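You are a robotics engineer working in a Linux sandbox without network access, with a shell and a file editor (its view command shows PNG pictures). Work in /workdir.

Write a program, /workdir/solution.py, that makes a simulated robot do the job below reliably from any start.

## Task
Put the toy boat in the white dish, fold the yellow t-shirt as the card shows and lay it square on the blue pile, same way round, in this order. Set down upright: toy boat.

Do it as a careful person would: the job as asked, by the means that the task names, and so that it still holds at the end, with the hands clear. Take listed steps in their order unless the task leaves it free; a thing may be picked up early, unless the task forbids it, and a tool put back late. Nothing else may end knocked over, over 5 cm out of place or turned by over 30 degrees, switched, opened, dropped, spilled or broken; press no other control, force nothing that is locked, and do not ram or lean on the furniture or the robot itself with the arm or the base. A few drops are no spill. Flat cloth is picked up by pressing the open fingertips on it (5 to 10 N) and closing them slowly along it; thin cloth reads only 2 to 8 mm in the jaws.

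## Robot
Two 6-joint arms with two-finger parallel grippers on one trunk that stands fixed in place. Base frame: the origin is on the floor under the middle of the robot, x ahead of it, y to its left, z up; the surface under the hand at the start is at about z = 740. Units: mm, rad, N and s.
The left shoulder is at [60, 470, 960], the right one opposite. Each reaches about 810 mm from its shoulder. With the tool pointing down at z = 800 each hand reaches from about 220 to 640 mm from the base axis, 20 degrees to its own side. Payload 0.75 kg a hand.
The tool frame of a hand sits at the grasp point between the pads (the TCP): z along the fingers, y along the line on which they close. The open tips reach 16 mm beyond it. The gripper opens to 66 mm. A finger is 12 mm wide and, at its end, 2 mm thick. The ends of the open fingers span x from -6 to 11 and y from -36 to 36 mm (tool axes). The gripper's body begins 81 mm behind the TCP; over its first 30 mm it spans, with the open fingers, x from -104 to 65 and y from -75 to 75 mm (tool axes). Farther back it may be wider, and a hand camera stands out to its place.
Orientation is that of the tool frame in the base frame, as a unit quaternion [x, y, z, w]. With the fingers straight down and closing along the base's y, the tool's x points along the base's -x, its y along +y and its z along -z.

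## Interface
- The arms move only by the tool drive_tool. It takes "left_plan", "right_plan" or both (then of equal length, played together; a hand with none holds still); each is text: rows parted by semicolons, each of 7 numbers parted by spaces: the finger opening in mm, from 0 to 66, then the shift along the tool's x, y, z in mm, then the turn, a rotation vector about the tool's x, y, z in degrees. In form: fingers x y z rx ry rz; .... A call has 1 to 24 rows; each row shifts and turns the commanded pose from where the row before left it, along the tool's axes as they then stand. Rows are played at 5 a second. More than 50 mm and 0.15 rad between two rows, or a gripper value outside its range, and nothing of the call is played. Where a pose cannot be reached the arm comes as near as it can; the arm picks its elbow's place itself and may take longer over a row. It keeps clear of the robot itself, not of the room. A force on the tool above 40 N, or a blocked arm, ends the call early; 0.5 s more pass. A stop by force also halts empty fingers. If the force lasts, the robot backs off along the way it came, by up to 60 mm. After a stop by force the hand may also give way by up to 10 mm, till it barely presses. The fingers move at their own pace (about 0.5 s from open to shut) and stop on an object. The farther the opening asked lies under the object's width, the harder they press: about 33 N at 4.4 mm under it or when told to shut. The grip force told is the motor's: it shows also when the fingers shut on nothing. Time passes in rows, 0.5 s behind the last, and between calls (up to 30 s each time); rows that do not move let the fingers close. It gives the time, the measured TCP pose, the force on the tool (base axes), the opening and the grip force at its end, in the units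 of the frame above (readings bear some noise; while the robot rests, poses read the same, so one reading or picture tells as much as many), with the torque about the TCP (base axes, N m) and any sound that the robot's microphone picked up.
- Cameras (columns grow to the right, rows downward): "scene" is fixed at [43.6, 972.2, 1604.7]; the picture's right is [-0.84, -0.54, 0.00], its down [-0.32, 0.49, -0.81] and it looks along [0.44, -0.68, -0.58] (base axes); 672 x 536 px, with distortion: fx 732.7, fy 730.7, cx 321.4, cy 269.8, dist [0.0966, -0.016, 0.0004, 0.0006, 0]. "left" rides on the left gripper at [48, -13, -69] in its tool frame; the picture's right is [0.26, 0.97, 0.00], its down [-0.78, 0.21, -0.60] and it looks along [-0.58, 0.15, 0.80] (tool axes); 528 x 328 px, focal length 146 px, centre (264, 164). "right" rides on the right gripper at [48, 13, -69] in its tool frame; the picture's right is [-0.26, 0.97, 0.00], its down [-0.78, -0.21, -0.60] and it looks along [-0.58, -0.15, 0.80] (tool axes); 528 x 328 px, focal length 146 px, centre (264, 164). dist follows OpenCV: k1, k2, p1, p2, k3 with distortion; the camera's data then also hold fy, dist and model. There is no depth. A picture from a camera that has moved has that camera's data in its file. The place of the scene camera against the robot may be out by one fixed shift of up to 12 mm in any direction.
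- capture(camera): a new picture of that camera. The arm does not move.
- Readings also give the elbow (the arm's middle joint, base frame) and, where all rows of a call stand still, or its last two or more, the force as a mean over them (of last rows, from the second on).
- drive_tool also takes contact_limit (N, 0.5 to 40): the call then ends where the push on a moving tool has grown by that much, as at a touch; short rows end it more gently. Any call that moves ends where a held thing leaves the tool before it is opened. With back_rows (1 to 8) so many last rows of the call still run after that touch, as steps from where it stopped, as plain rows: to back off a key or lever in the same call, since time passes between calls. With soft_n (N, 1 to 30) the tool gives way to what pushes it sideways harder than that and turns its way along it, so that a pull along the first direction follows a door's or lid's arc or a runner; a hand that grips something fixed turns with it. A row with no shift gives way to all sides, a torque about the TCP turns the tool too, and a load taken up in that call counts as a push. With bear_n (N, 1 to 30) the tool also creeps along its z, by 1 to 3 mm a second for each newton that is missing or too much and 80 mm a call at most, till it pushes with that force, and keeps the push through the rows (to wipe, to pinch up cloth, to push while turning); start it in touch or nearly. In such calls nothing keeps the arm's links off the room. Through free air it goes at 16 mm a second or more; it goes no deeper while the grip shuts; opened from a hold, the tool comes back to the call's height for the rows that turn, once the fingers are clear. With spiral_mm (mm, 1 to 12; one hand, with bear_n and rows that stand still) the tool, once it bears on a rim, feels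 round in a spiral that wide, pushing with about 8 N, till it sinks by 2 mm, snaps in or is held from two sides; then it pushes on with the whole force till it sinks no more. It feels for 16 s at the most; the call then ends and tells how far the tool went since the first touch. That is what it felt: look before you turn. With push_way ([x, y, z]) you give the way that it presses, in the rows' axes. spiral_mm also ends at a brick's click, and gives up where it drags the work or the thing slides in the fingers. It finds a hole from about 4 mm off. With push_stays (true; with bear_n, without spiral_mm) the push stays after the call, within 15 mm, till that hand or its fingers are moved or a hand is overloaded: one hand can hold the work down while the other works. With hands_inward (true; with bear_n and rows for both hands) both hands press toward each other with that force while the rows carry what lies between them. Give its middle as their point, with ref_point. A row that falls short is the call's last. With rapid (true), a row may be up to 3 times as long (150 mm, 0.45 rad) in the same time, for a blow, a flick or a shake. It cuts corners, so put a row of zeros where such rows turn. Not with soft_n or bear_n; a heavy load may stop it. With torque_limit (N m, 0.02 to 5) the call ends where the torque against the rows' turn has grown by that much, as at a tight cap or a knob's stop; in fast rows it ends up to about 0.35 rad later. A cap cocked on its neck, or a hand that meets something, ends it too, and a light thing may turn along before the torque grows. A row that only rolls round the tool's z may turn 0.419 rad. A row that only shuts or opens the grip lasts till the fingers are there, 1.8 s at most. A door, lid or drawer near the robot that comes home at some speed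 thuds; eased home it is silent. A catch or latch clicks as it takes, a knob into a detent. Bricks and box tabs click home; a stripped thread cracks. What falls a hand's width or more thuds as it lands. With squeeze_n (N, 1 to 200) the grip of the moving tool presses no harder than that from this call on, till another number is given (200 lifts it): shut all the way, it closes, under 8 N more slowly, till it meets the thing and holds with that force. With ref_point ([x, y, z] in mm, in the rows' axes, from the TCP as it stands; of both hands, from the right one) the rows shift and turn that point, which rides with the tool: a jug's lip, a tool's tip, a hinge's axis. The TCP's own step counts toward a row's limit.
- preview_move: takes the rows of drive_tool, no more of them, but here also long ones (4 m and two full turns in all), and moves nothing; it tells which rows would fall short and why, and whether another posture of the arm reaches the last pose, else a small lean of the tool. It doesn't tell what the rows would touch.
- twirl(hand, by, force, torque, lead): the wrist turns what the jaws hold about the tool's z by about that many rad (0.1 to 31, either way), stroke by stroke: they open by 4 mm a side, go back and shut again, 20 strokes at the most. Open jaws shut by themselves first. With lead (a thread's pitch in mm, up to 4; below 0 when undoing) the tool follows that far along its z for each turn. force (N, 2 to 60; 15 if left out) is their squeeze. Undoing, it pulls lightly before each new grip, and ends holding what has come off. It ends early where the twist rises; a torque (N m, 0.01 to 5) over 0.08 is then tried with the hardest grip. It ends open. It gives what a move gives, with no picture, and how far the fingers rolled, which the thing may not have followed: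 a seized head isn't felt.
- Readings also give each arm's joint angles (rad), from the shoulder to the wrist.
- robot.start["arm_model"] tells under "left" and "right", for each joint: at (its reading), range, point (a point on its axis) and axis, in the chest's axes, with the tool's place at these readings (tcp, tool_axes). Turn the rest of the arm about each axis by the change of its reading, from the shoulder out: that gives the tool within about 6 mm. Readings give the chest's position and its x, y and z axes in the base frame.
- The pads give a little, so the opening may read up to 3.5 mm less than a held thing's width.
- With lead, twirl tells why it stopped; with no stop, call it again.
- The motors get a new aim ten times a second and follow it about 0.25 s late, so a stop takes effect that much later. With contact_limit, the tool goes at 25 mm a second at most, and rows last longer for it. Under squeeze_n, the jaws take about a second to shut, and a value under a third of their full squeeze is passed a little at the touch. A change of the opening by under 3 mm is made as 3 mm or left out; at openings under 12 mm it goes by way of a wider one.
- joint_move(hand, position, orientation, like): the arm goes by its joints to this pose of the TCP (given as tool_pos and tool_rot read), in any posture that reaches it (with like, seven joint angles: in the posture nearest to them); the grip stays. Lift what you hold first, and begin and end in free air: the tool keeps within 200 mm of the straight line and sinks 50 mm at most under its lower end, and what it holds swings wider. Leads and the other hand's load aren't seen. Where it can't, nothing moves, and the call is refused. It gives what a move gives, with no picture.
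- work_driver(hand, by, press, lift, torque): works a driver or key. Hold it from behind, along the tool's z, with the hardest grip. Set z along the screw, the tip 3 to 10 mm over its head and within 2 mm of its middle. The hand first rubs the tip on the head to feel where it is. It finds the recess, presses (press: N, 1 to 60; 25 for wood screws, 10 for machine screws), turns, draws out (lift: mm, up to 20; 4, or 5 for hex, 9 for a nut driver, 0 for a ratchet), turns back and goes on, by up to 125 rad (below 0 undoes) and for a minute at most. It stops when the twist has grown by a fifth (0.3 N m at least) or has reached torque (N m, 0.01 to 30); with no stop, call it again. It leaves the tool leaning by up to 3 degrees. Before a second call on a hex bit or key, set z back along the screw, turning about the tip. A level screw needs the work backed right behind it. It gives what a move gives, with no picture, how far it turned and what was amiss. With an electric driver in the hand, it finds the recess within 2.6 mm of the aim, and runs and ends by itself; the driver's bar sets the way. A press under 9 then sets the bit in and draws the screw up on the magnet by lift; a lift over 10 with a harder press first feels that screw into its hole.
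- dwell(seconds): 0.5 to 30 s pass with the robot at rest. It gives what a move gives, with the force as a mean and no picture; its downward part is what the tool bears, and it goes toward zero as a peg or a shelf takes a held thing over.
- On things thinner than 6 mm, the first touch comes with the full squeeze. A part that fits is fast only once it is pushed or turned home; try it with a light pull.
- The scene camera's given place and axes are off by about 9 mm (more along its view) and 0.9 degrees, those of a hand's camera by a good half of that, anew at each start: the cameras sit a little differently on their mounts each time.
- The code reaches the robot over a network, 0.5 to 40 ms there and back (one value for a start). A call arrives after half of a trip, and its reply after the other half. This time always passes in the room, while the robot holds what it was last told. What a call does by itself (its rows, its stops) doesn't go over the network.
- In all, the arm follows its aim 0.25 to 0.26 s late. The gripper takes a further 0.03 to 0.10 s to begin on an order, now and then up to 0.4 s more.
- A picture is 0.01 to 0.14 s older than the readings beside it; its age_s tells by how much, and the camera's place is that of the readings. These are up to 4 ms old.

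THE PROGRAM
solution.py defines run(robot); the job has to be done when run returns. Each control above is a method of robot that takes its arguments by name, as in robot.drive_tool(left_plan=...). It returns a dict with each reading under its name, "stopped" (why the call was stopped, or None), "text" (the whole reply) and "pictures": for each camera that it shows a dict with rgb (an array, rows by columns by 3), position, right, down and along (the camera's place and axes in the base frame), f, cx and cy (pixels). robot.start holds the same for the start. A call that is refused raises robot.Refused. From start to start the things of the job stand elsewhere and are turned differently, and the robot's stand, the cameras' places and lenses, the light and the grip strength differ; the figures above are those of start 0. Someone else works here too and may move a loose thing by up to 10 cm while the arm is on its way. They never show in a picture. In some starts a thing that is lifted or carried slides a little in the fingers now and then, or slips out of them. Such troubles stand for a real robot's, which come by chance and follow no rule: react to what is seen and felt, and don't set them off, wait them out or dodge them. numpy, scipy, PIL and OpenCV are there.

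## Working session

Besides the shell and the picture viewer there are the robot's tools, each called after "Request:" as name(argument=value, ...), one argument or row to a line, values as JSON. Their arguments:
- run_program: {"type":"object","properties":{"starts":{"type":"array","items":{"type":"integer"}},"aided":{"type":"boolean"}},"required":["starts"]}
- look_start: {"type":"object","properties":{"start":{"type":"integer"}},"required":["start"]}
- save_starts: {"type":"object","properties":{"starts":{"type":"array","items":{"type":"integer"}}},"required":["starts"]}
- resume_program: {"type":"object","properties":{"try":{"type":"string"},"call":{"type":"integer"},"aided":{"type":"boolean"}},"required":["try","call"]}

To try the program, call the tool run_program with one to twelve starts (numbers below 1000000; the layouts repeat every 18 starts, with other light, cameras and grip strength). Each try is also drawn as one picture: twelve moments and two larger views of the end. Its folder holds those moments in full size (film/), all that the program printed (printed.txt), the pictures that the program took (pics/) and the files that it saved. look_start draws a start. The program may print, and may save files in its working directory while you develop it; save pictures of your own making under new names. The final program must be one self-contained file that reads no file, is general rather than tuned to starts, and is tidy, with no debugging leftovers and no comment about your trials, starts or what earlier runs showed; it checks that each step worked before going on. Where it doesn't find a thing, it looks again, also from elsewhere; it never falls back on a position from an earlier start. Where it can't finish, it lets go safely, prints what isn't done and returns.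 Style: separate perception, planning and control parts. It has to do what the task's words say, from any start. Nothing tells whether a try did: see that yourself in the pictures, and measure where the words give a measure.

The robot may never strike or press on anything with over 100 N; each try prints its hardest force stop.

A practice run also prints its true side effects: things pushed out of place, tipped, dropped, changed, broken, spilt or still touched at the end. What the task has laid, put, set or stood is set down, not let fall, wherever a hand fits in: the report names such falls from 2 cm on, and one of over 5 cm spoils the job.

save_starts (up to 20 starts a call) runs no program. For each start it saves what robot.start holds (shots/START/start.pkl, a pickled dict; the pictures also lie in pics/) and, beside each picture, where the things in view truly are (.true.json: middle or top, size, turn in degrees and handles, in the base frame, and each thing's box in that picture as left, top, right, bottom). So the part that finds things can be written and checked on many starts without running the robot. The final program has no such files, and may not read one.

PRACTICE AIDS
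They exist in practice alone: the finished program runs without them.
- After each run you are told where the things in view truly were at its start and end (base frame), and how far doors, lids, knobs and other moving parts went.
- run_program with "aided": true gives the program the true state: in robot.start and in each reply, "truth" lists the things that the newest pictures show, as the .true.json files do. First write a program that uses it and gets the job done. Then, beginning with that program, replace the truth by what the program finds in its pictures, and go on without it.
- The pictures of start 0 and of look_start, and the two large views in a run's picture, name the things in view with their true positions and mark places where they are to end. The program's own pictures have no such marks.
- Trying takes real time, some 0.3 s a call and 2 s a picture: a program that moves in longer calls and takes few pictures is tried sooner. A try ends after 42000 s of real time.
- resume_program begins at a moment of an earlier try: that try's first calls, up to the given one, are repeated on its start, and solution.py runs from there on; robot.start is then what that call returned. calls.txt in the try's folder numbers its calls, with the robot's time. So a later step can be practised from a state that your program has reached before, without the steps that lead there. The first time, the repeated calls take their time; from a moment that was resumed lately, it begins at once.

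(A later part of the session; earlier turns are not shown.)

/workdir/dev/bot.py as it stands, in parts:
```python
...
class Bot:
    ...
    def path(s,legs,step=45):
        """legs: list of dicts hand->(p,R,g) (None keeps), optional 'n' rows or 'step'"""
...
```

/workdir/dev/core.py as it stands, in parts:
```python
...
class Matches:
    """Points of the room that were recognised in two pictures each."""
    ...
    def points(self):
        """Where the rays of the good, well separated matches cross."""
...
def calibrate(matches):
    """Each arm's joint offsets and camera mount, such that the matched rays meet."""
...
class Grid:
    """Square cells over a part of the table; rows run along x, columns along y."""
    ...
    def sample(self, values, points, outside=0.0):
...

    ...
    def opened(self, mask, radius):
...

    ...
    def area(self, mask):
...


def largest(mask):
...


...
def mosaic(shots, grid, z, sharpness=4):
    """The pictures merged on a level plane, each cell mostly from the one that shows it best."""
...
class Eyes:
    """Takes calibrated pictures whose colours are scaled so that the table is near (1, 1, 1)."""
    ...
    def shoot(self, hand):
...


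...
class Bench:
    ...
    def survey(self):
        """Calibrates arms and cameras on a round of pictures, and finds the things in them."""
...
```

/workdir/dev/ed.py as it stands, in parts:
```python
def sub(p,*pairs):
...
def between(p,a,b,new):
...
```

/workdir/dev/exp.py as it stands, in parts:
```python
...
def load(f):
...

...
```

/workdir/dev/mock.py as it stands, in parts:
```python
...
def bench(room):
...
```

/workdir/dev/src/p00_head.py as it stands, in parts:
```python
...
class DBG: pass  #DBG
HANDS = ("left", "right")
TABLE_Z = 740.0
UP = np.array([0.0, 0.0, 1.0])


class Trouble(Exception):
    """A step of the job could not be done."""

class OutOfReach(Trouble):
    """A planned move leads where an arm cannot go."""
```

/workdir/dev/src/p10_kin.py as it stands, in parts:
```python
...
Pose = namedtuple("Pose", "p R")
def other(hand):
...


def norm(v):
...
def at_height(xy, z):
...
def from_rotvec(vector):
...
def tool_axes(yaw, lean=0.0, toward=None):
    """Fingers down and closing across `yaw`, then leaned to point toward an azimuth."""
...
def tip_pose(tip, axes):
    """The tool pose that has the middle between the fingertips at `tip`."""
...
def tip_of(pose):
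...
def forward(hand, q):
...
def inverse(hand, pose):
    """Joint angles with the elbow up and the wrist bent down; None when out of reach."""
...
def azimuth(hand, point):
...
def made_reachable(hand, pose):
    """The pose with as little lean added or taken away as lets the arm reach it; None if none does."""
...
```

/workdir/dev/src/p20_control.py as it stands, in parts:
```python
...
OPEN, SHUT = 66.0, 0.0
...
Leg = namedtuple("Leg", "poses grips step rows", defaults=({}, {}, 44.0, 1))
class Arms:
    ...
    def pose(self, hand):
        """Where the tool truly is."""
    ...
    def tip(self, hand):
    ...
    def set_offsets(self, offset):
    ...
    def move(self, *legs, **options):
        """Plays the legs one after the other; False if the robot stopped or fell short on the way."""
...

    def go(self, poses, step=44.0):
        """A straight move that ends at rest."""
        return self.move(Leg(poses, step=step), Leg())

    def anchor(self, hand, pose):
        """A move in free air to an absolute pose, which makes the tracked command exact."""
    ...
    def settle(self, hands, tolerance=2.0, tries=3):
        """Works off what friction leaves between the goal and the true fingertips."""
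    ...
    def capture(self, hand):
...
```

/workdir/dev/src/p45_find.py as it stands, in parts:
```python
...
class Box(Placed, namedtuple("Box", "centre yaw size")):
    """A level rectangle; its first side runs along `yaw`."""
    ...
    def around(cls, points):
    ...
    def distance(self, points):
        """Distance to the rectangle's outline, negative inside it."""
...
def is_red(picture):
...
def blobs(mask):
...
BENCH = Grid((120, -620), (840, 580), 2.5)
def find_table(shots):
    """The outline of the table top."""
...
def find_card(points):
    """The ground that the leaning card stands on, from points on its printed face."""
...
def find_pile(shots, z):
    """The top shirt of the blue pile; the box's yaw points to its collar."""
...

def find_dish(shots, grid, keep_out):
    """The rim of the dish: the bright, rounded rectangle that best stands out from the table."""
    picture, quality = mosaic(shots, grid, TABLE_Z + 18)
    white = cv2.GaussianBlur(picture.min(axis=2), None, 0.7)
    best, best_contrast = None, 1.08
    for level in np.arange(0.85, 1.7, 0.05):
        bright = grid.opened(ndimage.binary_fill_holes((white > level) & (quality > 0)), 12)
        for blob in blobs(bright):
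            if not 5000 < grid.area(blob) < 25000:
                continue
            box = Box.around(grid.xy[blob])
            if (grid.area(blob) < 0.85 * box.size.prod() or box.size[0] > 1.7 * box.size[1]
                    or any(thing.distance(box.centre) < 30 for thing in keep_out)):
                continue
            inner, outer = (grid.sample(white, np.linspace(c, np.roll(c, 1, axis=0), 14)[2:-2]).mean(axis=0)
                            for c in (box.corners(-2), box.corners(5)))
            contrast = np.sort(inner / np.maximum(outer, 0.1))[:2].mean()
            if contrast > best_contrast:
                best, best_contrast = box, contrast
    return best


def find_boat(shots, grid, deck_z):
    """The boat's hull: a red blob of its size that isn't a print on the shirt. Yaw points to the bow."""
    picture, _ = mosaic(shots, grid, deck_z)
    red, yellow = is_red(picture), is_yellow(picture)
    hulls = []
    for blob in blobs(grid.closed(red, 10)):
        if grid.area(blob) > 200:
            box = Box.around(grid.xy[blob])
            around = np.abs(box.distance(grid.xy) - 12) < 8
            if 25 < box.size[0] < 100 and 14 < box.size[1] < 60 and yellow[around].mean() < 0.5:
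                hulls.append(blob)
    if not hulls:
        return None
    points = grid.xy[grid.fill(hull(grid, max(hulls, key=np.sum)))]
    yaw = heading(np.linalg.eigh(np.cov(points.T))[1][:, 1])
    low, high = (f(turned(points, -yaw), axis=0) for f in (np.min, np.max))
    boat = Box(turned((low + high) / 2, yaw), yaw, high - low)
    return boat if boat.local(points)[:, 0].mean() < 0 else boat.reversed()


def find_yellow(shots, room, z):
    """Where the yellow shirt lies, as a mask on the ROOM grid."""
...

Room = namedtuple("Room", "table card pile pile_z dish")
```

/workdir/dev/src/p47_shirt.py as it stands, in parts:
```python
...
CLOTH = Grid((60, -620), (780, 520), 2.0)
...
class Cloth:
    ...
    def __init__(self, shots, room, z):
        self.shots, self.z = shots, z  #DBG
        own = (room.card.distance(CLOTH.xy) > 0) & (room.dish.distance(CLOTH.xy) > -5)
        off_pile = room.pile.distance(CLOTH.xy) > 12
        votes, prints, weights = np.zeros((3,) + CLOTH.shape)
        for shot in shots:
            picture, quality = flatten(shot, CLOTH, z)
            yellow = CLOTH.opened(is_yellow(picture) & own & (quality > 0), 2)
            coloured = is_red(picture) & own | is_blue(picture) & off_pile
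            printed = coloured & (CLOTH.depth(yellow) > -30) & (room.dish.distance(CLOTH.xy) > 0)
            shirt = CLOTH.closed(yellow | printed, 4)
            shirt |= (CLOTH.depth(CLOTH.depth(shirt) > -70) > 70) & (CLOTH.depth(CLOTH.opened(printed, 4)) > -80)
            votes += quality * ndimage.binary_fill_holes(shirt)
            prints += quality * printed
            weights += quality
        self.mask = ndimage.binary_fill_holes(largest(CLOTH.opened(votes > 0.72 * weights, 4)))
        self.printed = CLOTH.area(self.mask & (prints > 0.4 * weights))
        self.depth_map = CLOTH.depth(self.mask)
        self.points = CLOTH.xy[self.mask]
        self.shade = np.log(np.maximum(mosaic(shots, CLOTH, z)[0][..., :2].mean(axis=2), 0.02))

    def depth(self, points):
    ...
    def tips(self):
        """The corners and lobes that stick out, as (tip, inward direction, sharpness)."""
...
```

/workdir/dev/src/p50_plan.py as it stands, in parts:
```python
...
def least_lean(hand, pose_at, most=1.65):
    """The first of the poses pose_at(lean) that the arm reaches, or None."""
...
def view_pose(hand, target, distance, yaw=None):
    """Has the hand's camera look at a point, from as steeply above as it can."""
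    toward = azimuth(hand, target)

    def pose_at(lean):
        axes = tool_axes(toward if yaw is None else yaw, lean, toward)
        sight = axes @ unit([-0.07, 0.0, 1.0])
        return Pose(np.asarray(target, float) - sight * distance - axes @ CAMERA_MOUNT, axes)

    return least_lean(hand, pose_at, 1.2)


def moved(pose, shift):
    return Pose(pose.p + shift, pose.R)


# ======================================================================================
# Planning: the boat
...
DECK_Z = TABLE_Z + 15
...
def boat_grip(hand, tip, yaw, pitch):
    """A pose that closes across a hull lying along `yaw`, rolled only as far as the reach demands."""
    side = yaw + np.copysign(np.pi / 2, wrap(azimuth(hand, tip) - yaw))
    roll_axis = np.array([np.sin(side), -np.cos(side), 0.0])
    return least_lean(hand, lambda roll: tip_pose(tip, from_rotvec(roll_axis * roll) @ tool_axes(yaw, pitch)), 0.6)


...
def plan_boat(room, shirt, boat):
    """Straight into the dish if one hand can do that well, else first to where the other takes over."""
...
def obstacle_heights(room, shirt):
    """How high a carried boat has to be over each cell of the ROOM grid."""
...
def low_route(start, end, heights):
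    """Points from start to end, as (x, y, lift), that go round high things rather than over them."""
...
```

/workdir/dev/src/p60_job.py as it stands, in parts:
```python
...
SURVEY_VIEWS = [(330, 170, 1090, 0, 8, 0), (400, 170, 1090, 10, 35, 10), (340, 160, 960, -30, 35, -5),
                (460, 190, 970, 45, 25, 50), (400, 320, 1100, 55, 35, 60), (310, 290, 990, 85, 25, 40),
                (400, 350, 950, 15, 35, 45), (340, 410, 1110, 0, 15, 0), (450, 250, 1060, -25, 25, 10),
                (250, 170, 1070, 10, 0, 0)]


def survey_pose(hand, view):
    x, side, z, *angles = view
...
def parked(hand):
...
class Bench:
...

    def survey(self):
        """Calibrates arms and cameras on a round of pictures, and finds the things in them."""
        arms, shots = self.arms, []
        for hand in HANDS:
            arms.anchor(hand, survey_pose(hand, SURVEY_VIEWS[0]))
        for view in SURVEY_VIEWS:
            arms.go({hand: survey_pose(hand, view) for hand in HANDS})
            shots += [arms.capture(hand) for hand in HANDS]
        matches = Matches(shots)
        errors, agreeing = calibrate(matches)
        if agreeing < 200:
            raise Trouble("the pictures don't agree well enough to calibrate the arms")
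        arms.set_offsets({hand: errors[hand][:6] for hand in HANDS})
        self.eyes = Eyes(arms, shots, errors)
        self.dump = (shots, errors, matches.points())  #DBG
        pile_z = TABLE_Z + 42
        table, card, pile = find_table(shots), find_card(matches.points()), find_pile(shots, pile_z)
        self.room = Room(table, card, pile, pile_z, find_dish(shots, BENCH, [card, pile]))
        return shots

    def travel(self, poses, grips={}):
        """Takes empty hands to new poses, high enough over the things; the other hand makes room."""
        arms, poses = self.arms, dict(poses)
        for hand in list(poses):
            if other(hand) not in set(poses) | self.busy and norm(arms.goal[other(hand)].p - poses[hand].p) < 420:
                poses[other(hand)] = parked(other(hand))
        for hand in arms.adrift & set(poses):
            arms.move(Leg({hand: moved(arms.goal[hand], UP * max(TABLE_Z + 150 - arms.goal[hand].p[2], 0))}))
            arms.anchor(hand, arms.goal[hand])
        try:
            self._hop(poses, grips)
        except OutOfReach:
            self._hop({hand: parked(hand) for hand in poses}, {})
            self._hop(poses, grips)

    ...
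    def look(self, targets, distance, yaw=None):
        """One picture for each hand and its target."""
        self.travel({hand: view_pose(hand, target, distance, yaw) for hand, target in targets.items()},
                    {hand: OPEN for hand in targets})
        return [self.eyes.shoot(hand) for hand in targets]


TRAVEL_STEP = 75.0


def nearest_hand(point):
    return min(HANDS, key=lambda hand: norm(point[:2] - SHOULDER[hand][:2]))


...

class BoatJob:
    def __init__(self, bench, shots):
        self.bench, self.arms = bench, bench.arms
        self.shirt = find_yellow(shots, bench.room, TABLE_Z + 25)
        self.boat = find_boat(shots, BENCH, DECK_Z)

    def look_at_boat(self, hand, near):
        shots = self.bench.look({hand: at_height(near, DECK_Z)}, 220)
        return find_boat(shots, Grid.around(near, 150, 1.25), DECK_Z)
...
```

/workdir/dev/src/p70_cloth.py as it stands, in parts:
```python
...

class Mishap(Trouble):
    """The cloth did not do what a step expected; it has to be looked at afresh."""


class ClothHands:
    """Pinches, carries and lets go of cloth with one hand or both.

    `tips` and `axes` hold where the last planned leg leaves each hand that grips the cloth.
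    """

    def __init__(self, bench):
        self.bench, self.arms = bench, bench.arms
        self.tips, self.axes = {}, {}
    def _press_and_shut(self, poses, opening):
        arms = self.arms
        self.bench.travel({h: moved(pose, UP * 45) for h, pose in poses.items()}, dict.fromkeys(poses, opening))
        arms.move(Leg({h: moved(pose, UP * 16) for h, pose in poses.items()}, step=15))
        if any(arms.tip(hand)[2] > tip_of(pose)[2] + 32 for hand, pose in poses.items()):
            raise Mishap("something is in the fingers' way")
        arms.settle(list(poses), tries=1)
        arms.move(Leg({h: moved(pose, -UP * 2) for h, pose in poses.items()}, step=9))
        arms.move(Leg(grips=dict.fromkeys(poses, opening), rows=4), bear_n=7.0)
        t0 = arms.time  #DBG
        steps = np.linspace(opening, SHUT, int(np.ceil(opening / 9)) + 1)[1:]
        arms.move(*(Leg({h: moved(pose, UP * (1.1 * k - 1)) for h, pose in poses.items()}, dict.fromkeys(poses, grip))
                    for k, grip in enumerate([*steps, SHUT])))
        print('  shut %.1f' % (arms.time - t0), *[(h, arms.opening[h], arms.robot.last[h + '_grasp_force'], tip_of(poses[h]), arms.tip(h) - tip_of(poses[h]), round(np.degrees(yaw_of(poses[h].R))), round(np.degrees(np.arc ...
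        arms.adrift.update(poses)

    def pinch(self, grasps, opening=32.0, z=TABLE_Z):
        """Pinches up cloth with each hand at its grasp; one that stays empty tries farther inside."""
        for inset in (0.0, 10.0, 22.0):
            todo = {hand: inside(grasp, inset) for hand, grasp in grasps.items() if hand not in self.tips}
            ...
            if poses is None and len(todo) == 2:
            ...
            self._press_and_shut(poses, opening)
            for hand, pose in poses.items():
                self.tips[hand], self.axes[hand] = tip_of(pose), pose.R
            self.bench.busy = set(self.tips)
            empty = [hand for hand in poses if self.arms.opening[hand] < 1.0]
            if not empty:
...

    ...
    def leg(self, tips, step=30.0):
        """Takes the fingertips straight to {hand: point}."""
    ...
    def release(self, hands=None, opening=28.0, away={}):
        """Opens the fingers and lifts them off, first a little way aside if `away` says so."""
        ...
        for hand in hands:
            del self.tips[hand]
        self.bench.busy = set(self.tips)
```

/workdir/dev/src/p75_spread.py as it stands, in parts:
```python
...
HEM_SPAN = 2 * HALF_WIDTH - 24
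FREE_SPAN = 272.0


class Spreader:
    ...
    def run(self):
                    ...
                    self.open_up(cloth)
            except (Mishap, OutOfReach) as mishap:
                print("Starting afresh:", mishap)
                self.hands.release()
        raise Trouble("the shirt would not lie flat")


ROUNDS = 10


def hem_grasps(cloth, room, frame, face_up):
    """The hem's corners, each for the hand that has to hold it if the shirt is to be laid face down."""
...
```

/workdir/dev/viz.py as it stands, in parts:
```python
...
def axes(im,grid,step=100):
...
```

```bash
cd /workdir; cat dev/src/p10_kin.py; sed -n 1,40p dev/src/p30_calib.py; cat dev/ed.py
```

```text
# ======================================================================================
# Geometry and kinematics
# ======================================================================================

SHOULDER = {"left": np.array([60.0, 470.0, 960.0]), "right": np.array([60.0, -470.0, 960.0])}
MIRROR = {"left": -1.0, "right": 1.0}
UPPER_ARM = np.array([60.0, 0.0, 300.0])
UPPER_ARM_LOWEST = 1.385
FOREARM = 300.0
WRIST_TO_TCP, WRIST_SPAN = 199.7, 590.0
TCP_TO_TIP, TIP_TO_BODY = 16.0, 97.0
TRUNK_FACE, TRUNK_TOP = 170.0, 865.0
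JOINT_LOW = np.array([-3.05, -1.81, 0.2, -3.05, -1.83, -3.05])
JOINT_HIGH = np.array([3.05, 1.22, 3.10, 3.05, 2.19, 3.05])

Pose = namedtuple("Pose", "p R")


def other(hand):
    return "left" if hand == "right" else "right"


def norm(v):
    return np.linalg.norm(v, axis=-1)


def unit(v):
    v = np.asarray(v, float)
    return v / np.maximum(norm(v), 1e-9)[..., None]


def wrap(angle):
    return (angle + np.pi) % (2 * np.pi) - np.pi


def heading(v):
    return np.arctan2(v[1], v[0])


def direction(angle):
    return np.array([np.cos(angle), np.sin(angle)])


def left_of(v):
    return np.array([-v[1], v[0]])


def at_height(xy, z):
    xy = np.asarray(xy, float)[..., :2]
    return np.concatenate([xy, np.full(xy.shape[:-1] + (1,), z)], axis=-1)


def rot_y(angle):
    c, s = np.cos(angle), np.sin(angle)
    return np.array([[c, 0, s], [0, 1, 0], [-s, 0, c]])


def rot_z(angle):
    c, s = np.cos(angle), np.sin(angle)
    return np.array([[c, -s, 0], [s, c, 0], [0, 0, 1]])


def turned(points, angle):
    return np.asarray(points, float) @ rot_z(angle)[:2, :2].T


def from_rotvec(vector):
    return Rotation.from_rotvec(vector).as_matrix()


def to_rotvec(matrix):
    return Rotation.from_matrix(matrix).as_rotvec()


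def blend(a, b, t):
    return Pose(a.p + (b.p - a.p) * t, a.R @ from_rotvec(to_rotvec(a.R.T @ b.R) * t))


def tool_axes(yaw, lean=0.0, toward=None):
    """Fingers down and closing across `yaw`, then leaned to point toward an azimuth."""
    toward = yaw if toward is None else toward
    axis = np.array([np.sin(toward), -np.cos(toward), 0.0])
    return from_rotvec(axis * lean) @ rot_z(yaw) @ np.diag([-1.0, 1.0, -1.0])


def tip_pose(tip, axes):
    """The tool pose that has the middle between the fingertips at `tip`."""
    return Pose(np.asarray(tip, float) - axes[:, 2] * TCP_TO_TIP, axes)


def tip_of(pose):
    return pose.p + pose.R[:, 2] * TCP_TO_TIP


def forward(hand, q):
    sign = MIRROR[hand]
    upper = rot_z(sign * q[0]) @ rot_y(q[1])
    fore = upper @ rot_y(q[2])
    axes = fore @ rot_z(sign * q[3]) @ rot_y(q[4]) @ rot_z(sign * q[5])
    wrist = SHOULDER[hand] + upper @ UPPER_ARM + fore[:, 2] * FOREARM
    return Pose(wrist + axes[:, 2] * WRIST_TO_TCP, axes)


def inverse(hand, pose):
    """Joint angles with the elbow up and the wrist bent down; None when out of reach."""
    sign, upper = MIRROR[hand], norm(UPPER_ARM)
    crank = np.arctan2(UPPER_ARM[0], UPPER_ARM[2])
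    wrist = pose.p - pose.R[:, 2] * WRIST_TO_TCP - SHOULDER[hand]
    span = norm(wrist)
    if not 60 < span < upper + FOREARM:
        return None
    swing = heading(wrist)
    rise = np.arccos((upper ** 2 + span ** 2 - FOREARM ** 2) / (2 * upper * span))
    shoulder = np.arctan2(norm(wrist[:2]), wrist[2]) - rise - crank
    elbow = np.arccos((span ** 2 - upper ** 2 - FOREARM ** 2) / (2 * upper * FOREARM)) + crank
    rest = (rot_z(swing) @ rot_y(shoulder + elbow)).T @ pose.R
    return np.array([sign * swing, shoulder, elbow, sign * np.arctan2(rest[1, 2], rest[0, 2]),
                     np.arccos(np.clip(rest[2, 2], -1, 1)), sign * np.arctan2(rest[2, 1], -rest[2, 0])])


def within_span(hand, pose):
    """Whether shoulder and elbow bring the wrist to this pose with a margin."""
    wrist = pose.p - pose.R[:, 2] * WRIST_TO_TCP - SHOULDER[hand]
    lowest_elbow = np.array([np.sin(UPPER_ARM_LOWEST), np.cos(UPPER_ARM_LOWEST)]) * norm(UPPER_ARM)
    in_plane = np.array([norm(wrist[:2]), wrist[2]])
    return 60 < norm(wrist) < WRIST_SPAN and (in_plane[1] > lowest_elbow[1] or norm(in_plane - lowest_elbow) < FOREARM)


def clear_of_trunk(pose):
    """Whether the gripper stays off the robot's trunk, a low slab behind the table's edge."""
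    tip = tip_of(pose)
    body = tip - pose.R[:, 2] * TIP_TO_BODY
    return tip[2] > TRUNK_TOP or (tip[0] > 205 and body[0] > 268 - 0.3 * (tip[2] - TABLE_Z))


def reachable(hand, pose):
    """Whether the arm takes this pose inside its limits and away from singular postures."""
    if not (within_span(hand, pose) and clear_of_trunk(pose)):
        return False
    q = inverse(hand, pose)
    return bool(np.all(q > JOINT_LOW + 0.1) and np.all(q < JOINT_HIGH - 0.02)
                and 0.2 < q[4] < 2.07 and abs(q[3]) < 1.9 and abs(q[5]) < 2.9)


# The gripper's body, its camera, its fingers and the wrist, as corners of boxes in the tool's axes.
GRIPPER_BOXES = np.array([[[-104, -75, -135], [65, 75, -81]], [[28, -34, -95], [62, 34, -60]],
                          [[-15, -50, -81], [15, 50, -20]], [[-8, -30, -20], [11, 30, 16]],
                          [[-50, -50, -250], [50, 50, -135]]], float)
GRIPPER_POINTS = np.array([point for box in GRIPPER_BOXES for point in itertools.product(*np.linspace(*box, 4).T)])


def body_points(pose):
    """Points all over the gripper behind its fingers."""
    return pose.p + GRIPPER_POINTS[GRIPPER_POINTS[:, 2] < -50] @ pose.R.T


def hand_gap(a, b):
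    """About how much room is left between two grippers at these poses."""
    def gap(one, two):
        points = (one.p + GRIPPER_POINTS @ one.R.T - two.p) @ two.R
        beyond = np.maximum(GRIPPER_BOXES[:, 0] - points[:, None], points[:, None] - GRIPPER_BOXES[:, 1])
        return (norm(np.maximum(beyond, 0)) + np.minimum(beyond.max(axis=-1), 0)).min()

    return 200.0 if norm(a.p - b.p) > 520 else min(gap(a, b), gap(b, a))


def azimuth(hand, point):
    return heading(np.asarray(point)[:2] - SHOULDER[hand][:2])


def leaned(pose, angle, toward):
    """The pose turned about its fingertips, so that it points more toward an azimuth."""
    return tip_pose(tip_of(pose), from_rotvec(np.array([np.sin(toward), -np.cos(toward), 0.0]) * angle) @ pose.R)


def yaw_of(axes):
    """The tool's yaw, once its lean is taken out."""
    upright = from_rotvec(unit(np.cross(axes[:, 2], -UP)) * np.arccos(np.clip(-axes[2, 2], -1, 1))) @ axes
    return heading(-upright[:, 0])


def made_reachable(hand, pose):
    """The pose with as little lean added or taken away as lets the arm reach it; None if none does."""
    if reachable(hand, pose):
        return pose
    tip = tip_of(pose)
    for share in (0.0, 0.5, 1.0):
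        start = tip_pose(tip, blend(pose, Pose(tip, tool_axes(yaw_of(pose.R))), share).R)
        straight_wrist = within_span(hand, start) and inverse(hand, start)[4] < 1.2
        for sign, angle in itertools.product((-1, 1) if straight_wrist else (1, -1), np.arange(0.0, 1.7, 0.02)):
            trial = leaned(start, sign * angle, azimuth(hand, tip))
            for _ in range(20):
                trial = trial if clear_of_trunk(trial) else leaned(trial, 0.04, np.pi)
            if reachable(hand, trial):
                return trial
    return None


def kept_apart(poses, movable, gap):
    """Both hands' poses, the movable ones turned about their fingertips until the gap is kept; or None."""
    poses = dict(poses)
    turns = [from_rotvec(0.05 * unit(axis)) for axis in itertools.product((-1, 0, 1), (-1, 0, 1), (0,)) if any(axis)]
    for _ in range(25):
        if hand_gap(*poses.values()) >= gap:
            return poses
        for hand in movable:
            trials = [tip_pose(tip_of(poses[hand]), turn @ poses[hand].R) for turn in turns + [rot_z(0.1), rot_z(-0.1)]]
            trials = [trial for trial in trials if reachable(hand, trial) and body_points(trial)[:, 2].min() > TABLE_Z + 8]
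            poses[hand] = max(trials, key=lambda trial: hand_gap(trial, poses[other(hand)]), default=poses[hand])
    return None


# ======================================================================================
# Perception: cameras and their calibration
# ======================================================================================

class Shot:
    """A picture of a hand's camera, with the readings at which it was taken."""

    def __init__(self, hand, picture, tool, opening):
        self.hand, self.opening = hand, opening
        self.rgb = np.asarray(picture["rgb"])
        self.focal = picture["f"]
        self.centre = np.array([picture["cx"], picture["cy"]]) - 0.5
        self.joints = inverse(hand, tool)
        axes = Rotation.from_matrix(np.array([picture[k] for k in ("right", "down", "along")]).T).as_matrix()
        self.mount = Pose(tool.R.T @ (picture["position"] - tool.p), tool.R.T @ axes)
        self.place(np.zeros(12))

    def place(self, errors):
        """Sets the camera's pose from six joint offsets and the mount's shift and turn."""
        tool = forward(self.hand, self.joints + errors[:6])
        self.position = tool.p + tool.R @ (self.mount.p + errors[6:9])
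        self.axes = tool.R @ from_rotvec(errors[9:]) @ self.mount.R
        return self

    def local_rays(self, pixels):
        return unit(at_height((np.asarray(pixels, float) - self.centre) / self.focal, 1.0))

    def rays(self, pixels):
        return self.local_rays(pixels) @ self.axes.T

    def on_plane(self, pixels, z):
        rays = self.rays(pixels)
        return self.position + rays * ((z - self.position[2]) / np.minimum(rays[..., 2:], -1e-3))

    def project(self, points):
        local = (points - self.position) @ self.axes
        depth = local[..., 2:]
        return np.where(depth > 5, local[..., :2] / np.maximum(depth, 5) * self.focal + self.centre, -1e4)


def sub(p,*pairs):
    p='/workdir/dev/src/'+p; s=open(p).read()
    for a,b in zip(pairs[::2],pairs[1::2]):
        assert a in s,(p,a[:60]); s=s.replace(a,b,1)
    open(p,'w').write(s)
def between(p,a,b,new):
    p='/workdir/dev/src/'+p; s=open(p).read(); i=s.index(a); j=s.index(b,i) if b else len(s)
    open(p,'w').write(s[:i]+new+s[j:])
```

```bash
cd /workdir; ls runs/020_start16 runs/020_start16/pics | head -60; cat runs/020_start16/out.txt | cut -c1-250 | head -30; cat runs/020_start16/printed.txt | head; sed -n 1,70p runs/020_start16/calls.txt | cut -c1-120
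```

```text
runs/020_start16:
bench.pkl
calls.log
calls.txt
film
film.png
m_01heap.png
m_03long.png
m_05side.png
m_07flat.png
out.txt
pics
printed.txt
s_01heap.pkl
s_03long.pkl
s_05side.pkl
s_07flat.pkl
solution.py
survey.pkl
texts.log
v_02hang.png
v_04stretch.png
v_06hem.png

runs/020_start16/pics:
000_left.json
000_left.png
000_right.json
000_right.png
000_scene.json
000_scene.png
004_left.json
004_left.png
005_right.json
005_right.png
007_left.json
007_left.png
008_right.json
008_right.png
011_left.json
011_left.png
012_right.json
012_right.png
014_left.json
014_left.png
015_right.json
015_right.png
017_left.json
017_left.png
018_right.json
018_right.png
021_left.json
021_left.png
022_right.json
022_right.png
024_left.json
024_left.png
025_right.json
025_right.png
027_left.json
[32 t=22.8 r=67] surveyed
boat Box(centre=array([ 465.7, -207.4]), yaw=np.float64(2.1270090767176306), size=array([59.4, 28.3]))
grip 0.0 [-0.5 -1.   1. ]
boat Box(centre=array([ 527.4, -199.1]), yaw=np.float64(2.0863666650434434), size=array([59.2, 29.9]))
grip 27.0 [3.4 1.3 1.4]
down 27.0 [-0.7  0.4  4.8] [-4.9 -4.   2.3]
boat Box(centre=array([501.1, -99.4]), yaw=np.float64(-0.7781965854096704), size=array([58.4, 28.5]))
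grip 27.4 [ 1.3  0.3 -0.6]
down 27.0 [2.7 0.4 7.4] [3.3 1.8 0.8]
boat Box(centre=array([505.1, -99.8]), yaw=np.float64(-0.7391041461599439), size=array([59.7, 29.5]))
grip 27.0 [ 0.3  1.7 -0.5]
down 27.0 [3.3 4.4 9.4] [1.5 0.3 1.9]
boat Box(centre=array([507. , -92.3]), yaw=np.float64(-0.5995065326558446), size=array([59.9, 30.3]))
grip 29.3 [ 5.6 -1.   3.3]
down 27.0 [1.3 1.2 8.1] [-9.   2.6  5.5]
boat Box(centre=array([560.7, 178.1]), yaw=np.float64(-1.1082403051857757), size=array([62.6, 29.1]))
[95 t=111.0 r=453] boat done {'name': 'toy boat', 'centre': [564.0, 179.0, 757.0], 'size': [60.0, 28.0, 35.0], 'yaw': -63.0, 'tilt': 0, 'foot_top_z': [740.0, 775.0]}
best_frame Frame(centre=array([ 218., -268.]), yaw=np.float64(0.4886921905584123)) 20.126735656460113
best_frame Frame(centre=array([350.,  30.]), yaw=np.float64(-1.3962634015954636)) 73.55847065963702
[97 t=113.5 r=459] 01heap [[369.0, 74.0, 742.0], [368.0, -18.0, 742.0], [393.0, -55.0, 741.0], [408.0, 129.0, 741.0]] [512.0, -18.0, 742.0] 812.0
  shut 5.6 ('right', 3.4, 11.4, array([512.5, -29.7, 740. ]), array([1.7, 6.6, 8.8]))
[105 t=128.5 r=832] hang [[368.0, 97.0, 837.0], [351.0, 109.0, 874.0], [322.0, 73.0, 1043.0], [433.0, 59.0, 981.0]] [345.0, -3.0, 1158.0] [331.7 369.6 988.5] [ 356.4   33.1 1242. ] [66.1, 3.0]
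[108 t=135.1 r=932] 03long [[409.0, -102.0, 755.0], [378.0, -131.0, 763.0], [332.0, -339.0, 769.0], [470.0, -272.0, 748.0]] [367.0, -476.0, 748.0] 791.0
  shut 1.7 ('left', 3.4, 33.1, array([347. , -85.3, 740. ]), array([ 3.7, -7.2,  7.7]))
best_frame Frame(centre=array([260.,  20.]), yaw=np.float64(-1.5707963267948966)) 71.66142002115708
[116 t=146.3 r=1088] stretch [[556.0, -31.0, 938.0], [575.0, -34.0, 1056.0], [479.0, -256.0, 997.0], [596.0, -270.0, 844.0]] [512.0, -380.0, 1032.0] [ 550.8   16.6 1067.6] [ 550.7 -400.3 1082.3] [3.4, 3.0]
[122 t=155.3 r=1182] 05side [[364.0, -25.0, 742.0], [304.0, -31.0, 756.0], [264.0, -252.0, 741.0], [500.0, -268.0, 745.0]] [270.0, -378.0, 742.0] 776.0
span 418.49242796193624 hem 209.254532328454
  shut 1.6 ('right', 1.9, 32.9, array([440.5, -85.8, 740. ]), array([2.2, 2.2, 3.5]))
[130 t=168.1 r=1378] hem [[237.0, -270.0, 1177.0], [204.0, -208.0, 1193.0], [142.0, -213.0, 861.0], [261.0, -234.0, 869.0]] [182.0, -275.0, 825.0] [ 150.4 -143.3 1184.2] [ 280.6 -396.4 1192.7] [3.0, 1.5]
1 0.9 s joint_move
2 1.9 s joint_move
3 2.8 s drive_tool
4 2.9 s capture
5 2.9 s capture
6 4.8 s drive_tool
7 4.8 s capture
8 4.9 s capture
9 6.8 s drive_tool
10 6.8 s capture
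11 6.9 s capture
12 9.9 s drive_tool
13 9.9 s capture
14 9.9 s capture
15 11.7 s drive_tool
16 11.8 s capture
17 11.8 s capture
18 13.8 s drive_tool
19 13.8 s capture
20 13.8 s capture
21 16.8 s drive_tool
22 16.8 s capture
23 16.9 s capture
24 18.6 s drive_tool
25 18.7 s capture
26 18.7 s capture
27 20.5 s drive_tool
28 20.5 s capture
29 20.6 s capture
30 22.8 s drive_tool
31 22.8 s capture
32 22.8 s capture
33 33.0 s drive_tool
34 33.0 s capture
35 35.1 s drive_tool
36 36.0 s drive_tool
37 36.8 s drive_tool
38 37.5 s drive_tool
39 38.2 s drive_tool
40 40.8 s drive_tool
41 42.3 s drive_tool
42 44.2 s drive_tool
43 44.3 s capture
44 46.5 s drive_tool
45 47.5 s drive_tool
46 48.2 s drive_tool
47 49.0 s drive_tool
48 50.9 s drive_tool
49 56.4 s drive_tool
50 57.5 s drive_tool
51 58.2 s drive_tool
52 59.0 s drive_tool
53 59.7 s drive_tool
54 60.9 s drive_tool
55 62.6 s drive_tool
56 64.4 s drive_tool
57 64.4 s capture
58 66.5 s drive_tool
59 67.7 s drive_tool
60 68.5 s drive_tool
61 70.3 s drive_tool
62 71.6 s drive_tool
63 72.4 s drive_tool
64 73.1 s drive_tool
65 73.9 s drive_tool
66 75.0 s drive_tool
67 76.8 s drive_tool
68 78.5 s drive_tool
69 78.5 s capture
70 80.7 s drive_tool
```

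View /workdir/runs/020_start16/film.png

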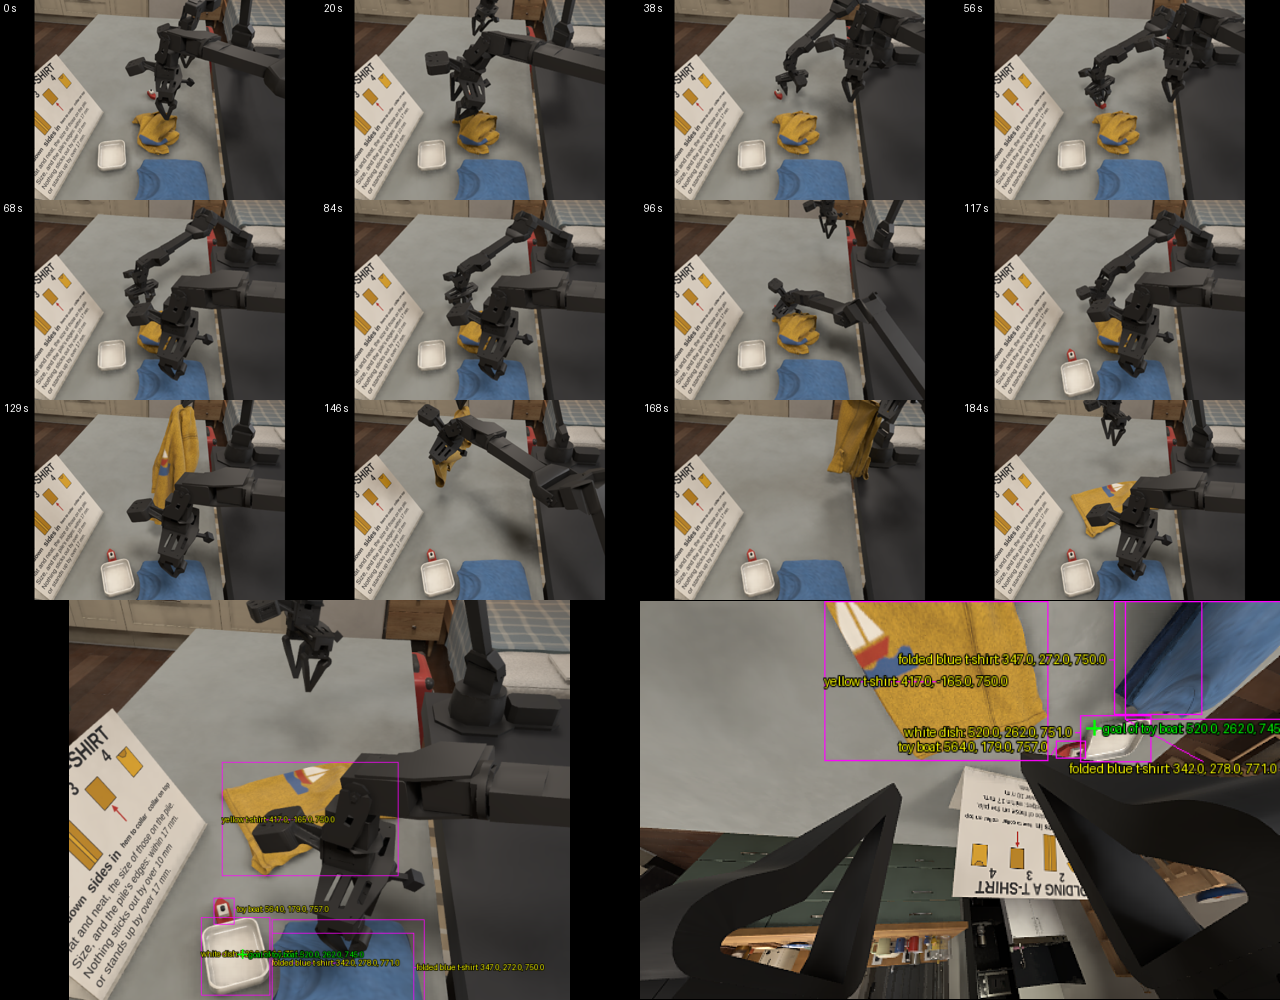

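```bash
cd /workdir; python3 - <<'E'
import sys; sys.path.insert(0,'dev')
from exp import *
E,free,tint,room=pickle.load(open('runs/020_start16/bench.pkl','rb')); print(room.dish, room.pile)
d=pickle.load(open('runs/020_start16/survey.pkl','rb')); print({k:v.get('centre') for k,v in d[-1].items()})
E
ls runs/020_start16/pics | grep png | tr '\n' ' '
```

```text
Box(centre=array([561.9, 172.7]), yaw=np.float64(1.8337910245150577), size=array([124.1,  99.2])) Box(centre=array([339.7, 274.9]), yaw=np.float64(0.1243550004878402), size=array([219.9, 180.7]))
{'toy boat': [470.0, -204.0, 757.0], 'white dish_top': None, 'yellow t-shirt': [422.0, 36.0, 768.0], 'folded blue t-shirt': [345.0, 276.0, 771.0], 'white dish': [562.0, 176.0, 751.0], 'folding card': [761.0, 145.0, 872.0]}
000_left.png 000_right.png 000_scene.png 004_left.png 005_right.png 007_left.png 008_right.png 011_left.png 012_right.png 014_left.png 015_right.png 017_left.png 018_right.png 021_left.png 022_right.png 024_left.png 025_right.png 027_left.png 028_right.png 031_left.png 032_right.png 034_left.png 035_right.png 038_right.png 049_right.png 066_right.png 081_right.png 095_right.png 112_left.png 114_right.png 124_scene.png 127_left.png 137_scene.png 144_right.png 153_scene.png 160_right.png 164_right.png 166_left.png 
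```

```bash
cd /workdir/dev; cp -r src src_026; cat > e1.py <<'E'
from ed import *
# ---- control
sub('p20_control.py','''    def go(self, poses, step=44.0):''','''    def book_creep(self, hand):
        """Takes the level way that a pressing move has crept into the tracked command."""
        crept = at_height(self.tip(hand) - tip_of(self.goal[hand]), 0)
        self.goal[hand], self.command[hand] = moved(self.goal[hand], crept), moved(self.command[hand], crept)
        self.adrift.add(hand)

    def go(self, poses, step=44.0):''')
sub('p50_plan.py','''def moved(pose, shift):
    return Pose(pose.p + shift, pose.R)


''','')
sub('p10_kin.py','''def blend(a, b, t):''','''def moved(pose, shift):
    return Pose(pose.p + shift, pose.R)


def blend(a, b, t):''')
# ---- perception
between('p45_find.py','def find_dish(','def find_boat(','''def whiteness(shots, grid):
    """How bright the table is at the height of the dish's rim, and where that is seen."""
    picture, quality = mosaic(shots, grid, TABLE_Z + 18)
    return cv2.GaussianBlur(picture.min(axis=2), None, 0.7), quality > 0


def along_sides(box, margin):
    """Points along each of a box's four sides, so far outside them."""
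    corners = box.corners(margin)
    return np.linspace(corners, np.roll(corners, 1, axis=0), 14)[2:-2]


def find_dish(shots, grid, keep_out):
    """The rim of the dish: the bright, rounded rectangle that best stands out from the table."""
    white, seen = whiteness(shots, grid)
    best, best_contrast = None, 1.08
    for level in np.arange(0.85, 1.7, 0.05):
        bright = grid.opened(ndimage.binary_fill_holes((white > level) & seen), 12)
        for blob in blobs(bright):
            if not 5000 < grid.area(blob) < 25000:
                continue
            box = Box.around(grid.xy[blob])
            if (grid.area(blob) < 0.85 * box.size.prod() or box.size[0] > 1.7 * box.size[1]
                    or any(thing.distance(box.centre) < 30 for thing in keep_out)):
                continue
            inner, outer = (grid.sample(white, along_sides(box, margin)).mean(axis=0) for margin in (-2, 5))
            contrast = np.sort(inner / np.maximum(outer, 0.1))[:2].mean()
            if contrast > best_contrast:
                best, best_contrast = box, contrast
    return best


def rim_shows(shot, dish):
    """Whether the dish is still in its place, from a close picture that shows only part of it."""
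    grid = Grid.around(dish.centre, 110, 1.0)
    white, seen = whiteness([shot], grid)
    across = np.array([along_sides(dish, margin) for margin in range(-14, 15, 2)])
    shown = (grid.sample(seen & (white > 0.35), across) > 0.99).all(axis=0)
    profile = grid.sample(white, across[:, shown])
    steps = (profile[:-3] / profile[3:]).max(axis=0)
    print('rim', shown.sum(), np.round(np.percentile(steps, [10, 30, 50, 70]) * 100) if shown.any() else None)  #DBG
    return shown.sum() < 8 or np.median(steps) > 1.1


''')
sub('p47_shirt.py','''        self.printed = CLOTH.area(self.mask & (prints > 0.4 * weights))
''','''        self.printed = CLOTH.area(self.mask & (prints > 0.4 * weights))
''','''        self.shade = np.log(np.maximum(mosaic(shots, CLOTH, z)[0][..., :2].mean(axis=2), 0.02))
''','''        picture = mosaic(shots, CLOTH, z)[0]
        self.shade = np.log(np.maximum(picture[..., :2].mean(axis=2), 0.02))
        self.emblem = CLOTH.xy[largest(is_red(picture) & own & (self.depth_map > -25) & (self.shade > -2.5))]
        if CLOTH.area(self.mask) < 8000:
            raise Mishap("the shirt is not where it was expected")
''')
sub('p70_cloth.py','''class Mishap(Trouble):
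    """The cloth did not do what a step expected; it has to be looked at afresh."""


''','')
sub('p00_head.py','''class OutOfReach(Trouble):
    """A planned move leads where an arm cannot go."""
''','''class Mishap(Trouble):
    """Something did not go as a step expected; things have to be looked at afresh."""


class OutOfReach(Mishap):
    """A planned move leads where an arm cannot go."""
''')
# ---- bench and boat
between('p60_job.py','    def survey(self):','    def travel(','''    def survey(self):
        """Calibrates arms and cameras on a round of pictures, and finds the things in them."""
        arms = self.arms
        for hand in HANDS:
            arms.anchor(hand, survey_pose(hand, SURVEY_VIEWS[0]))
        for shift in SURVEY_SHIFTS:
            shots = []
            for view in SURVEY_VIEWS:
                arms.go({hand: moved(survey_pose(hand, view), np.array(shift)) for hand in HANDS})
                shots += [arms.capture(hand) for hand in HANDS]
            matches = Matches(shots)
            errors, agreeing = calibrate(matches)
            if agreeing >= 200:
                arms.set_offsets({hand: errors[hand][:6] for hand in HANDS})
                self.eyes = Eyes(arms, shots, errors)
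                self.dump = (shots, errors, matches.points())  #DBG
                self.room = find_room(shots, matches.points())
                if self.room is not None:
                    return shots
        raise Trouble("the table, the card, the pile or the dish can't be made out")

''')
sub('p60_job.py','''                (250, 170, 1070, 10, 0, 0)]
''','''                (250, 170, 1070, 10, 0, 0)]
SURVEY_SHIFTS = [(0, 0, 0), (35, 50, 30), (20, -50, 60)]
TRAVEL_STEP = 75.0
''','''TRAVEL_STEP = 75.0


def nearest''','''def nearest''','''        self.travel({hand: view_pose(hand, target, distance, yaw) for hand, target in targets.items()},
                    {hand: OPEN for hand in targets})
        return [self.eyes.shoot(hand) for hand in targets]
''','''        self.travel({hand: view_pose(hand, target, distance, yaw) for hand, target in targets.items()},
                    dict.fromkeys(targets, OPEN))
        return [self.eyes.shoot(hand) for hand in targets]

    def withdraw(self):
        self.travel({hand: parked(hand) for hand in HANDS}, dict.fromkeys(HANDS, OPEN))
''')
sub('p50_plan.py','''    return least_lean(hand, pose_at, 1.2)
''','''    pose = least_lean(hand, pose_at, 1.2) or made_reachable(hand, pose_at(0.3))
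    if pose is None:
        raise OutOfReach("a place can't be looked at")
    return pose
''')
sub('p45_find.py','''Room = namedtuple("Room", "table card pile pile_z dish")
''','''Room = namedtuple("Room", "table card pile dish")


def find_room(shots, points):
    """The things that the arms must keep clear of; None if one of them isn't found."""
    table, card, pile = find_table(shots), find_card(points), find_pile(shots, PILE_TOP)
    if table is None or card is None or pile is None:
        return None
    dish = find_dish(shots, BENCH, [card, pile])
    return dish and Room(table, card, pile, dish)
''')
sub('p00_head.py','TABLE_Z = 740.0\n','TABLE_Z = 740.0\nPILE_TOP = TABLE_Z + 42\n')
between('p60_job.py','class BoatJob:',None,'''SEARCH_SPOTS = [(450, -250), (450, 0), (450, 250), (560, -350), (600, -100), (600, 200), (300, -150), (400, -500)]


class BoatJob:
    """Stands the boat in the dish; where one hand can't reach both, the other takes over on the way."""

    def __init__(self, bench, shots):
        self.bench, self.arms = bench, bench.arms
        self.shirt = find_yellow(shots, bench.room, TABLE_Z + 25)
        boat = find_boat(shots, BENCH, DECK_Z)
        self.near = boat.centre if boat else np.array(SEARCH_SPOTS[0])

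    def locate(self, name, find, near, distance):
        """Measures a thing from close above; if it isn't near, looks all over the table for it."""
        spots, target, close = iter([near, *np.array(SEARCH_SPOTS)]), near, True
        for _ in range(14):
            shots = self.bench.look({nearest_hand(target): at_height(target, DECK_Z)}, distance if close else 380)
            thing = find(shots, Grid.around(target, 150, 1.25) if close else BENCH)
            if thing and close and norm(thing.centre - target) < 40:
                return thing
            target, close = thing.centre if thing else next(spots, None), thing is not None
            if target is None:
                break
        raise Trouble(f"the {name} can't be found")

    def locate_dish(self):
        room = self.bench.room
        dish = self.locate("dish", lambda shots, grid: find_dish(shots, grid, [room.card, room.pile]), room.dish.centre, 290)
        print('dish', dish, DBG.R.truth.get('white dish', {}).get('centre'))  #DBG
        self.bench.room = room._replace(dish=dish)

    def locate_boat(self):
        boat = self.locate("boat", lambda shots, grid: find_boat(shots, grid, DECK_Z), self.near, 220)
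        print('boat', boat, DBG.R.truth.get('toy boat', {}).get('centre'))  #DBG
        self.near = boat.centre
        return boat

    def take(self, hand, pose):
        arms = self.arms
        self.bench.travel({hand: moved(pose, UP * 40)}, {hand: 52.0})
        arms.move(Leg({hand: moved(pose, UP * 6)}, step=20))
        arms.settle([hand])
        arms.move(Leg({hand: pose}), Leg(grips={hand: SHUT}), squeeze_n=20)
        print('grip', arms.opening[hand], arms.tip(hand) - tip_of(pose))  #DBG
        if arms.opening[hand] < 12:
            raise Mishap("the fingers missed the boat")

    def bring(self, hand, start, end):
        """Carries the boat low over the table, to just above where it is to stand."""
        route = low_route(tip_of(start)[:2], tip_of(end)[:2], obstacle_heights(self.bench.room, self.shirt))
        joints = np.linspace(inverse(hand, start), inverse(hand, end), len(route))
        held = self.arms.move(*(Leg({hand: tip_pose([x, y, TABLE_Z + 8 + lift], forward(hand, q).R)}, step=35)
                                for q, (x, y, lift) in zip(joints, route)), Leg())
        self.near = self.arms.tip(hand)[:2]
        if not held or self.arms.opening[hand] < 12:
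            raise Mishap("the boat slipped or the move was cut short")

    def set_down(self, hand, pose):
        arms = self.arms
        arms.move(Leg({hand: moved(pose, UP * 12)}, step=20))
        arms.settle([hand])
        arms.move(Leg({hand: moved(pose, -UP * 2)}, step=7), Leg())
        print('down', arms.opening[hand], arms.tip(hand) - tip_of(pose), arms.force[hand])  #DBG

    def let_go(self, hand):
        """Opens the fingers, once whatever they still hold is down."""
        arms = self.arms
        if 12 < arms.opening[hand] < 45 and arms.tip(hand)[2] > TABLE_Z + 30:
            arms.move(Leg({hand: moved(arms.goal[hand], UP * (TABLE_Z + 10 - arms.tip(hand)[2]))}, step=8), contact_limit=6)
        arms.move(Leg(grips={hand: 46.0}), Leg(), Leg({hand: moved(arms.goal[hand], UP * 70)}, step=25), squeeze_n=200)

    def carry(self, hand, take, stand):
        dish = self.bench.room.dish
        self.take(hand, take)
        self.bring(hand, take, stand)
        if dish.distance(tip_of(stand)) < 0 and not rim_shows(self.bench.eyes.shoot(hand), dish):
            print("The dish has been moved.")
            self.bring(hand, stand, take)
            stand = take
        self.set_down(hand, stand)

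    def run(self):
        for _ in range(10):
            self.locate_dish()
            boat, room = self.locate_boat(), self.bench.room
            if room.dish.distance(boat.corners()).max() < -3:
                return
            plan = plan_boat(room, self.shirt, boat)
            if plan is None:
                raise Trouble("the boat or the dish is out of reach")
            try:
                self.carry(*plan)
            except Mishap as mishap:
                print("Trying again:", mishap)
            self.let_go(plan.hand)
        raise Trouble("the boat is not in the dish")


''')
sub('p50_plan.py','''    return least_lean(hand, lambda roll: tip_pose(tip, from_rotvec(roll_axis * roll) @ tool_axes(yaw, pitch)), 0.6)''',
'''    return least_lean(hand, lambda roll: tip_pose(tip + UP * 20 * np.sin(roll),
                                                  from_rotvec(roll_axis * roll) @ tool_axes(yaw, pitch)), 0.6)''')
# ---- cloth hands
sub('p70_cloth.py','''        arms = self.arms
        self.bench.travel({h: moved(pose, UP * 45)''','''        """Presses the open fingertips on the cloth and shuts them; leaning ones slide ahead as they press."""
        arms = self.arms
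        poses = {hand: moved(pose, at_height(pose.R[:, 2], 0) * -15) for hand, pose in poses.items()}
        self.bench.travel({h: moved(pose, UP * 45)''','''        arms.adrift.update(poses)
''','''        for hand in poses:
            arms.book_creep(hand)
            self.tips[hand], self.axes[hand] = tip_of(arms.goal[hand]), arms.goal[hand].R
        self.bench.busy = set(self.tips)
''','''            for hand, pose in poses.items():
                self.tips[hand], self.axes[hand] = tip_of(pose), pose.R
            self.bench.busy = set(self.tips)
''','')
sub('p70_cloth.py','''            del self.tips[hand]
        self.bench.busy = set(self.tips)
''','''            del self.tips[hand]
        self.bench.busy = set(self.tips)

    def put_down(self):
        """Lets go of whatever is held; cloth that hangs is first lowered onto the middle of the table."""
        arms = self.arms
        holding = [hand for hand in self.tips if arms.opening[hand] > 0.6 and arms.tip(hand)[2] > TABLE_Z + 130]
        if holding:
            hand = holding[0]
            if other(hand) in self.tips:
                self.release([other(hand)])
            self.bench.travel({other(hand): parked(other(hand))})
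            self.axes[hand] = tool_axes(azimuth(hand, MIDDLE))
            arms.move(*self.leg({hand: at_height(MIDDLE + (0, -60), max(arms.tip(hand)[2], TABLE_Z + 300))}),
                      *self.leg({hand: at_height(MIDDLE + (0, 60), TABLE_Z + 50)}))
        self.release()
''','''class ClothHands:''','''MIDDLE = np.array([400.0, -120.0])


class ClothHands:''')
sub('p75_spread.py','''            except (Mishap, OutOfReach) as mishap:
                print("Starting afresh:", mishap)
                self.hands.release()''','''            except Mishap as mishap:
                print("Looking at the shirt again:", mishap)
                self.hands.put_down()''','''ROUNDS = 10


''','','FREE_SPAN = 272.0\n','FREE_SPAN = 272.0\nROUNDS = 10\n')
E
python3 e1.py; grep -n "pile_z" src/*.py
```

```text
src/p50_plan.py:24:                      [card_face, room.pile_z, TABLE_Z + BOAT_TOP, TABLE_Z + DISH_RIM], TABLE_Z)
src/p50_plan.py:162:                         (room.pile.distance(ROOM.xy) < 55, room.pile_z - TABLE_Z + 8),
src/p85_stack.py:12:        target = at_height(box.world((-40, 0)), self.bench.room.pile_z)
src/p85_stack.py:20:            blue = largest(blue_mask(self.view(pile), room.pile_z - 6))
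src/p85_stack.py:46:            aside = plan_pile_shift(self.bench.room.pile, self.bench.room.pile_z, package.size[0], package.size[1] - 34)
src/p85_stack.py:55:        hands, length, top = self.hands, package.size[0], self.bench.room.pile_z
src/p85_stack.py:75:        cloth = Cloth(shots, room, room.pile_z + 20)
src/p85_stack.py:77:        pile = pile_under(room.pile, blue_mask(shots, room.pile_z - 6), Cloth(shots, room, room.pile_z - 6).mask)
src/p85_stack.py:85:        hands, top = self.hands, self.bench.room.pile_z
```

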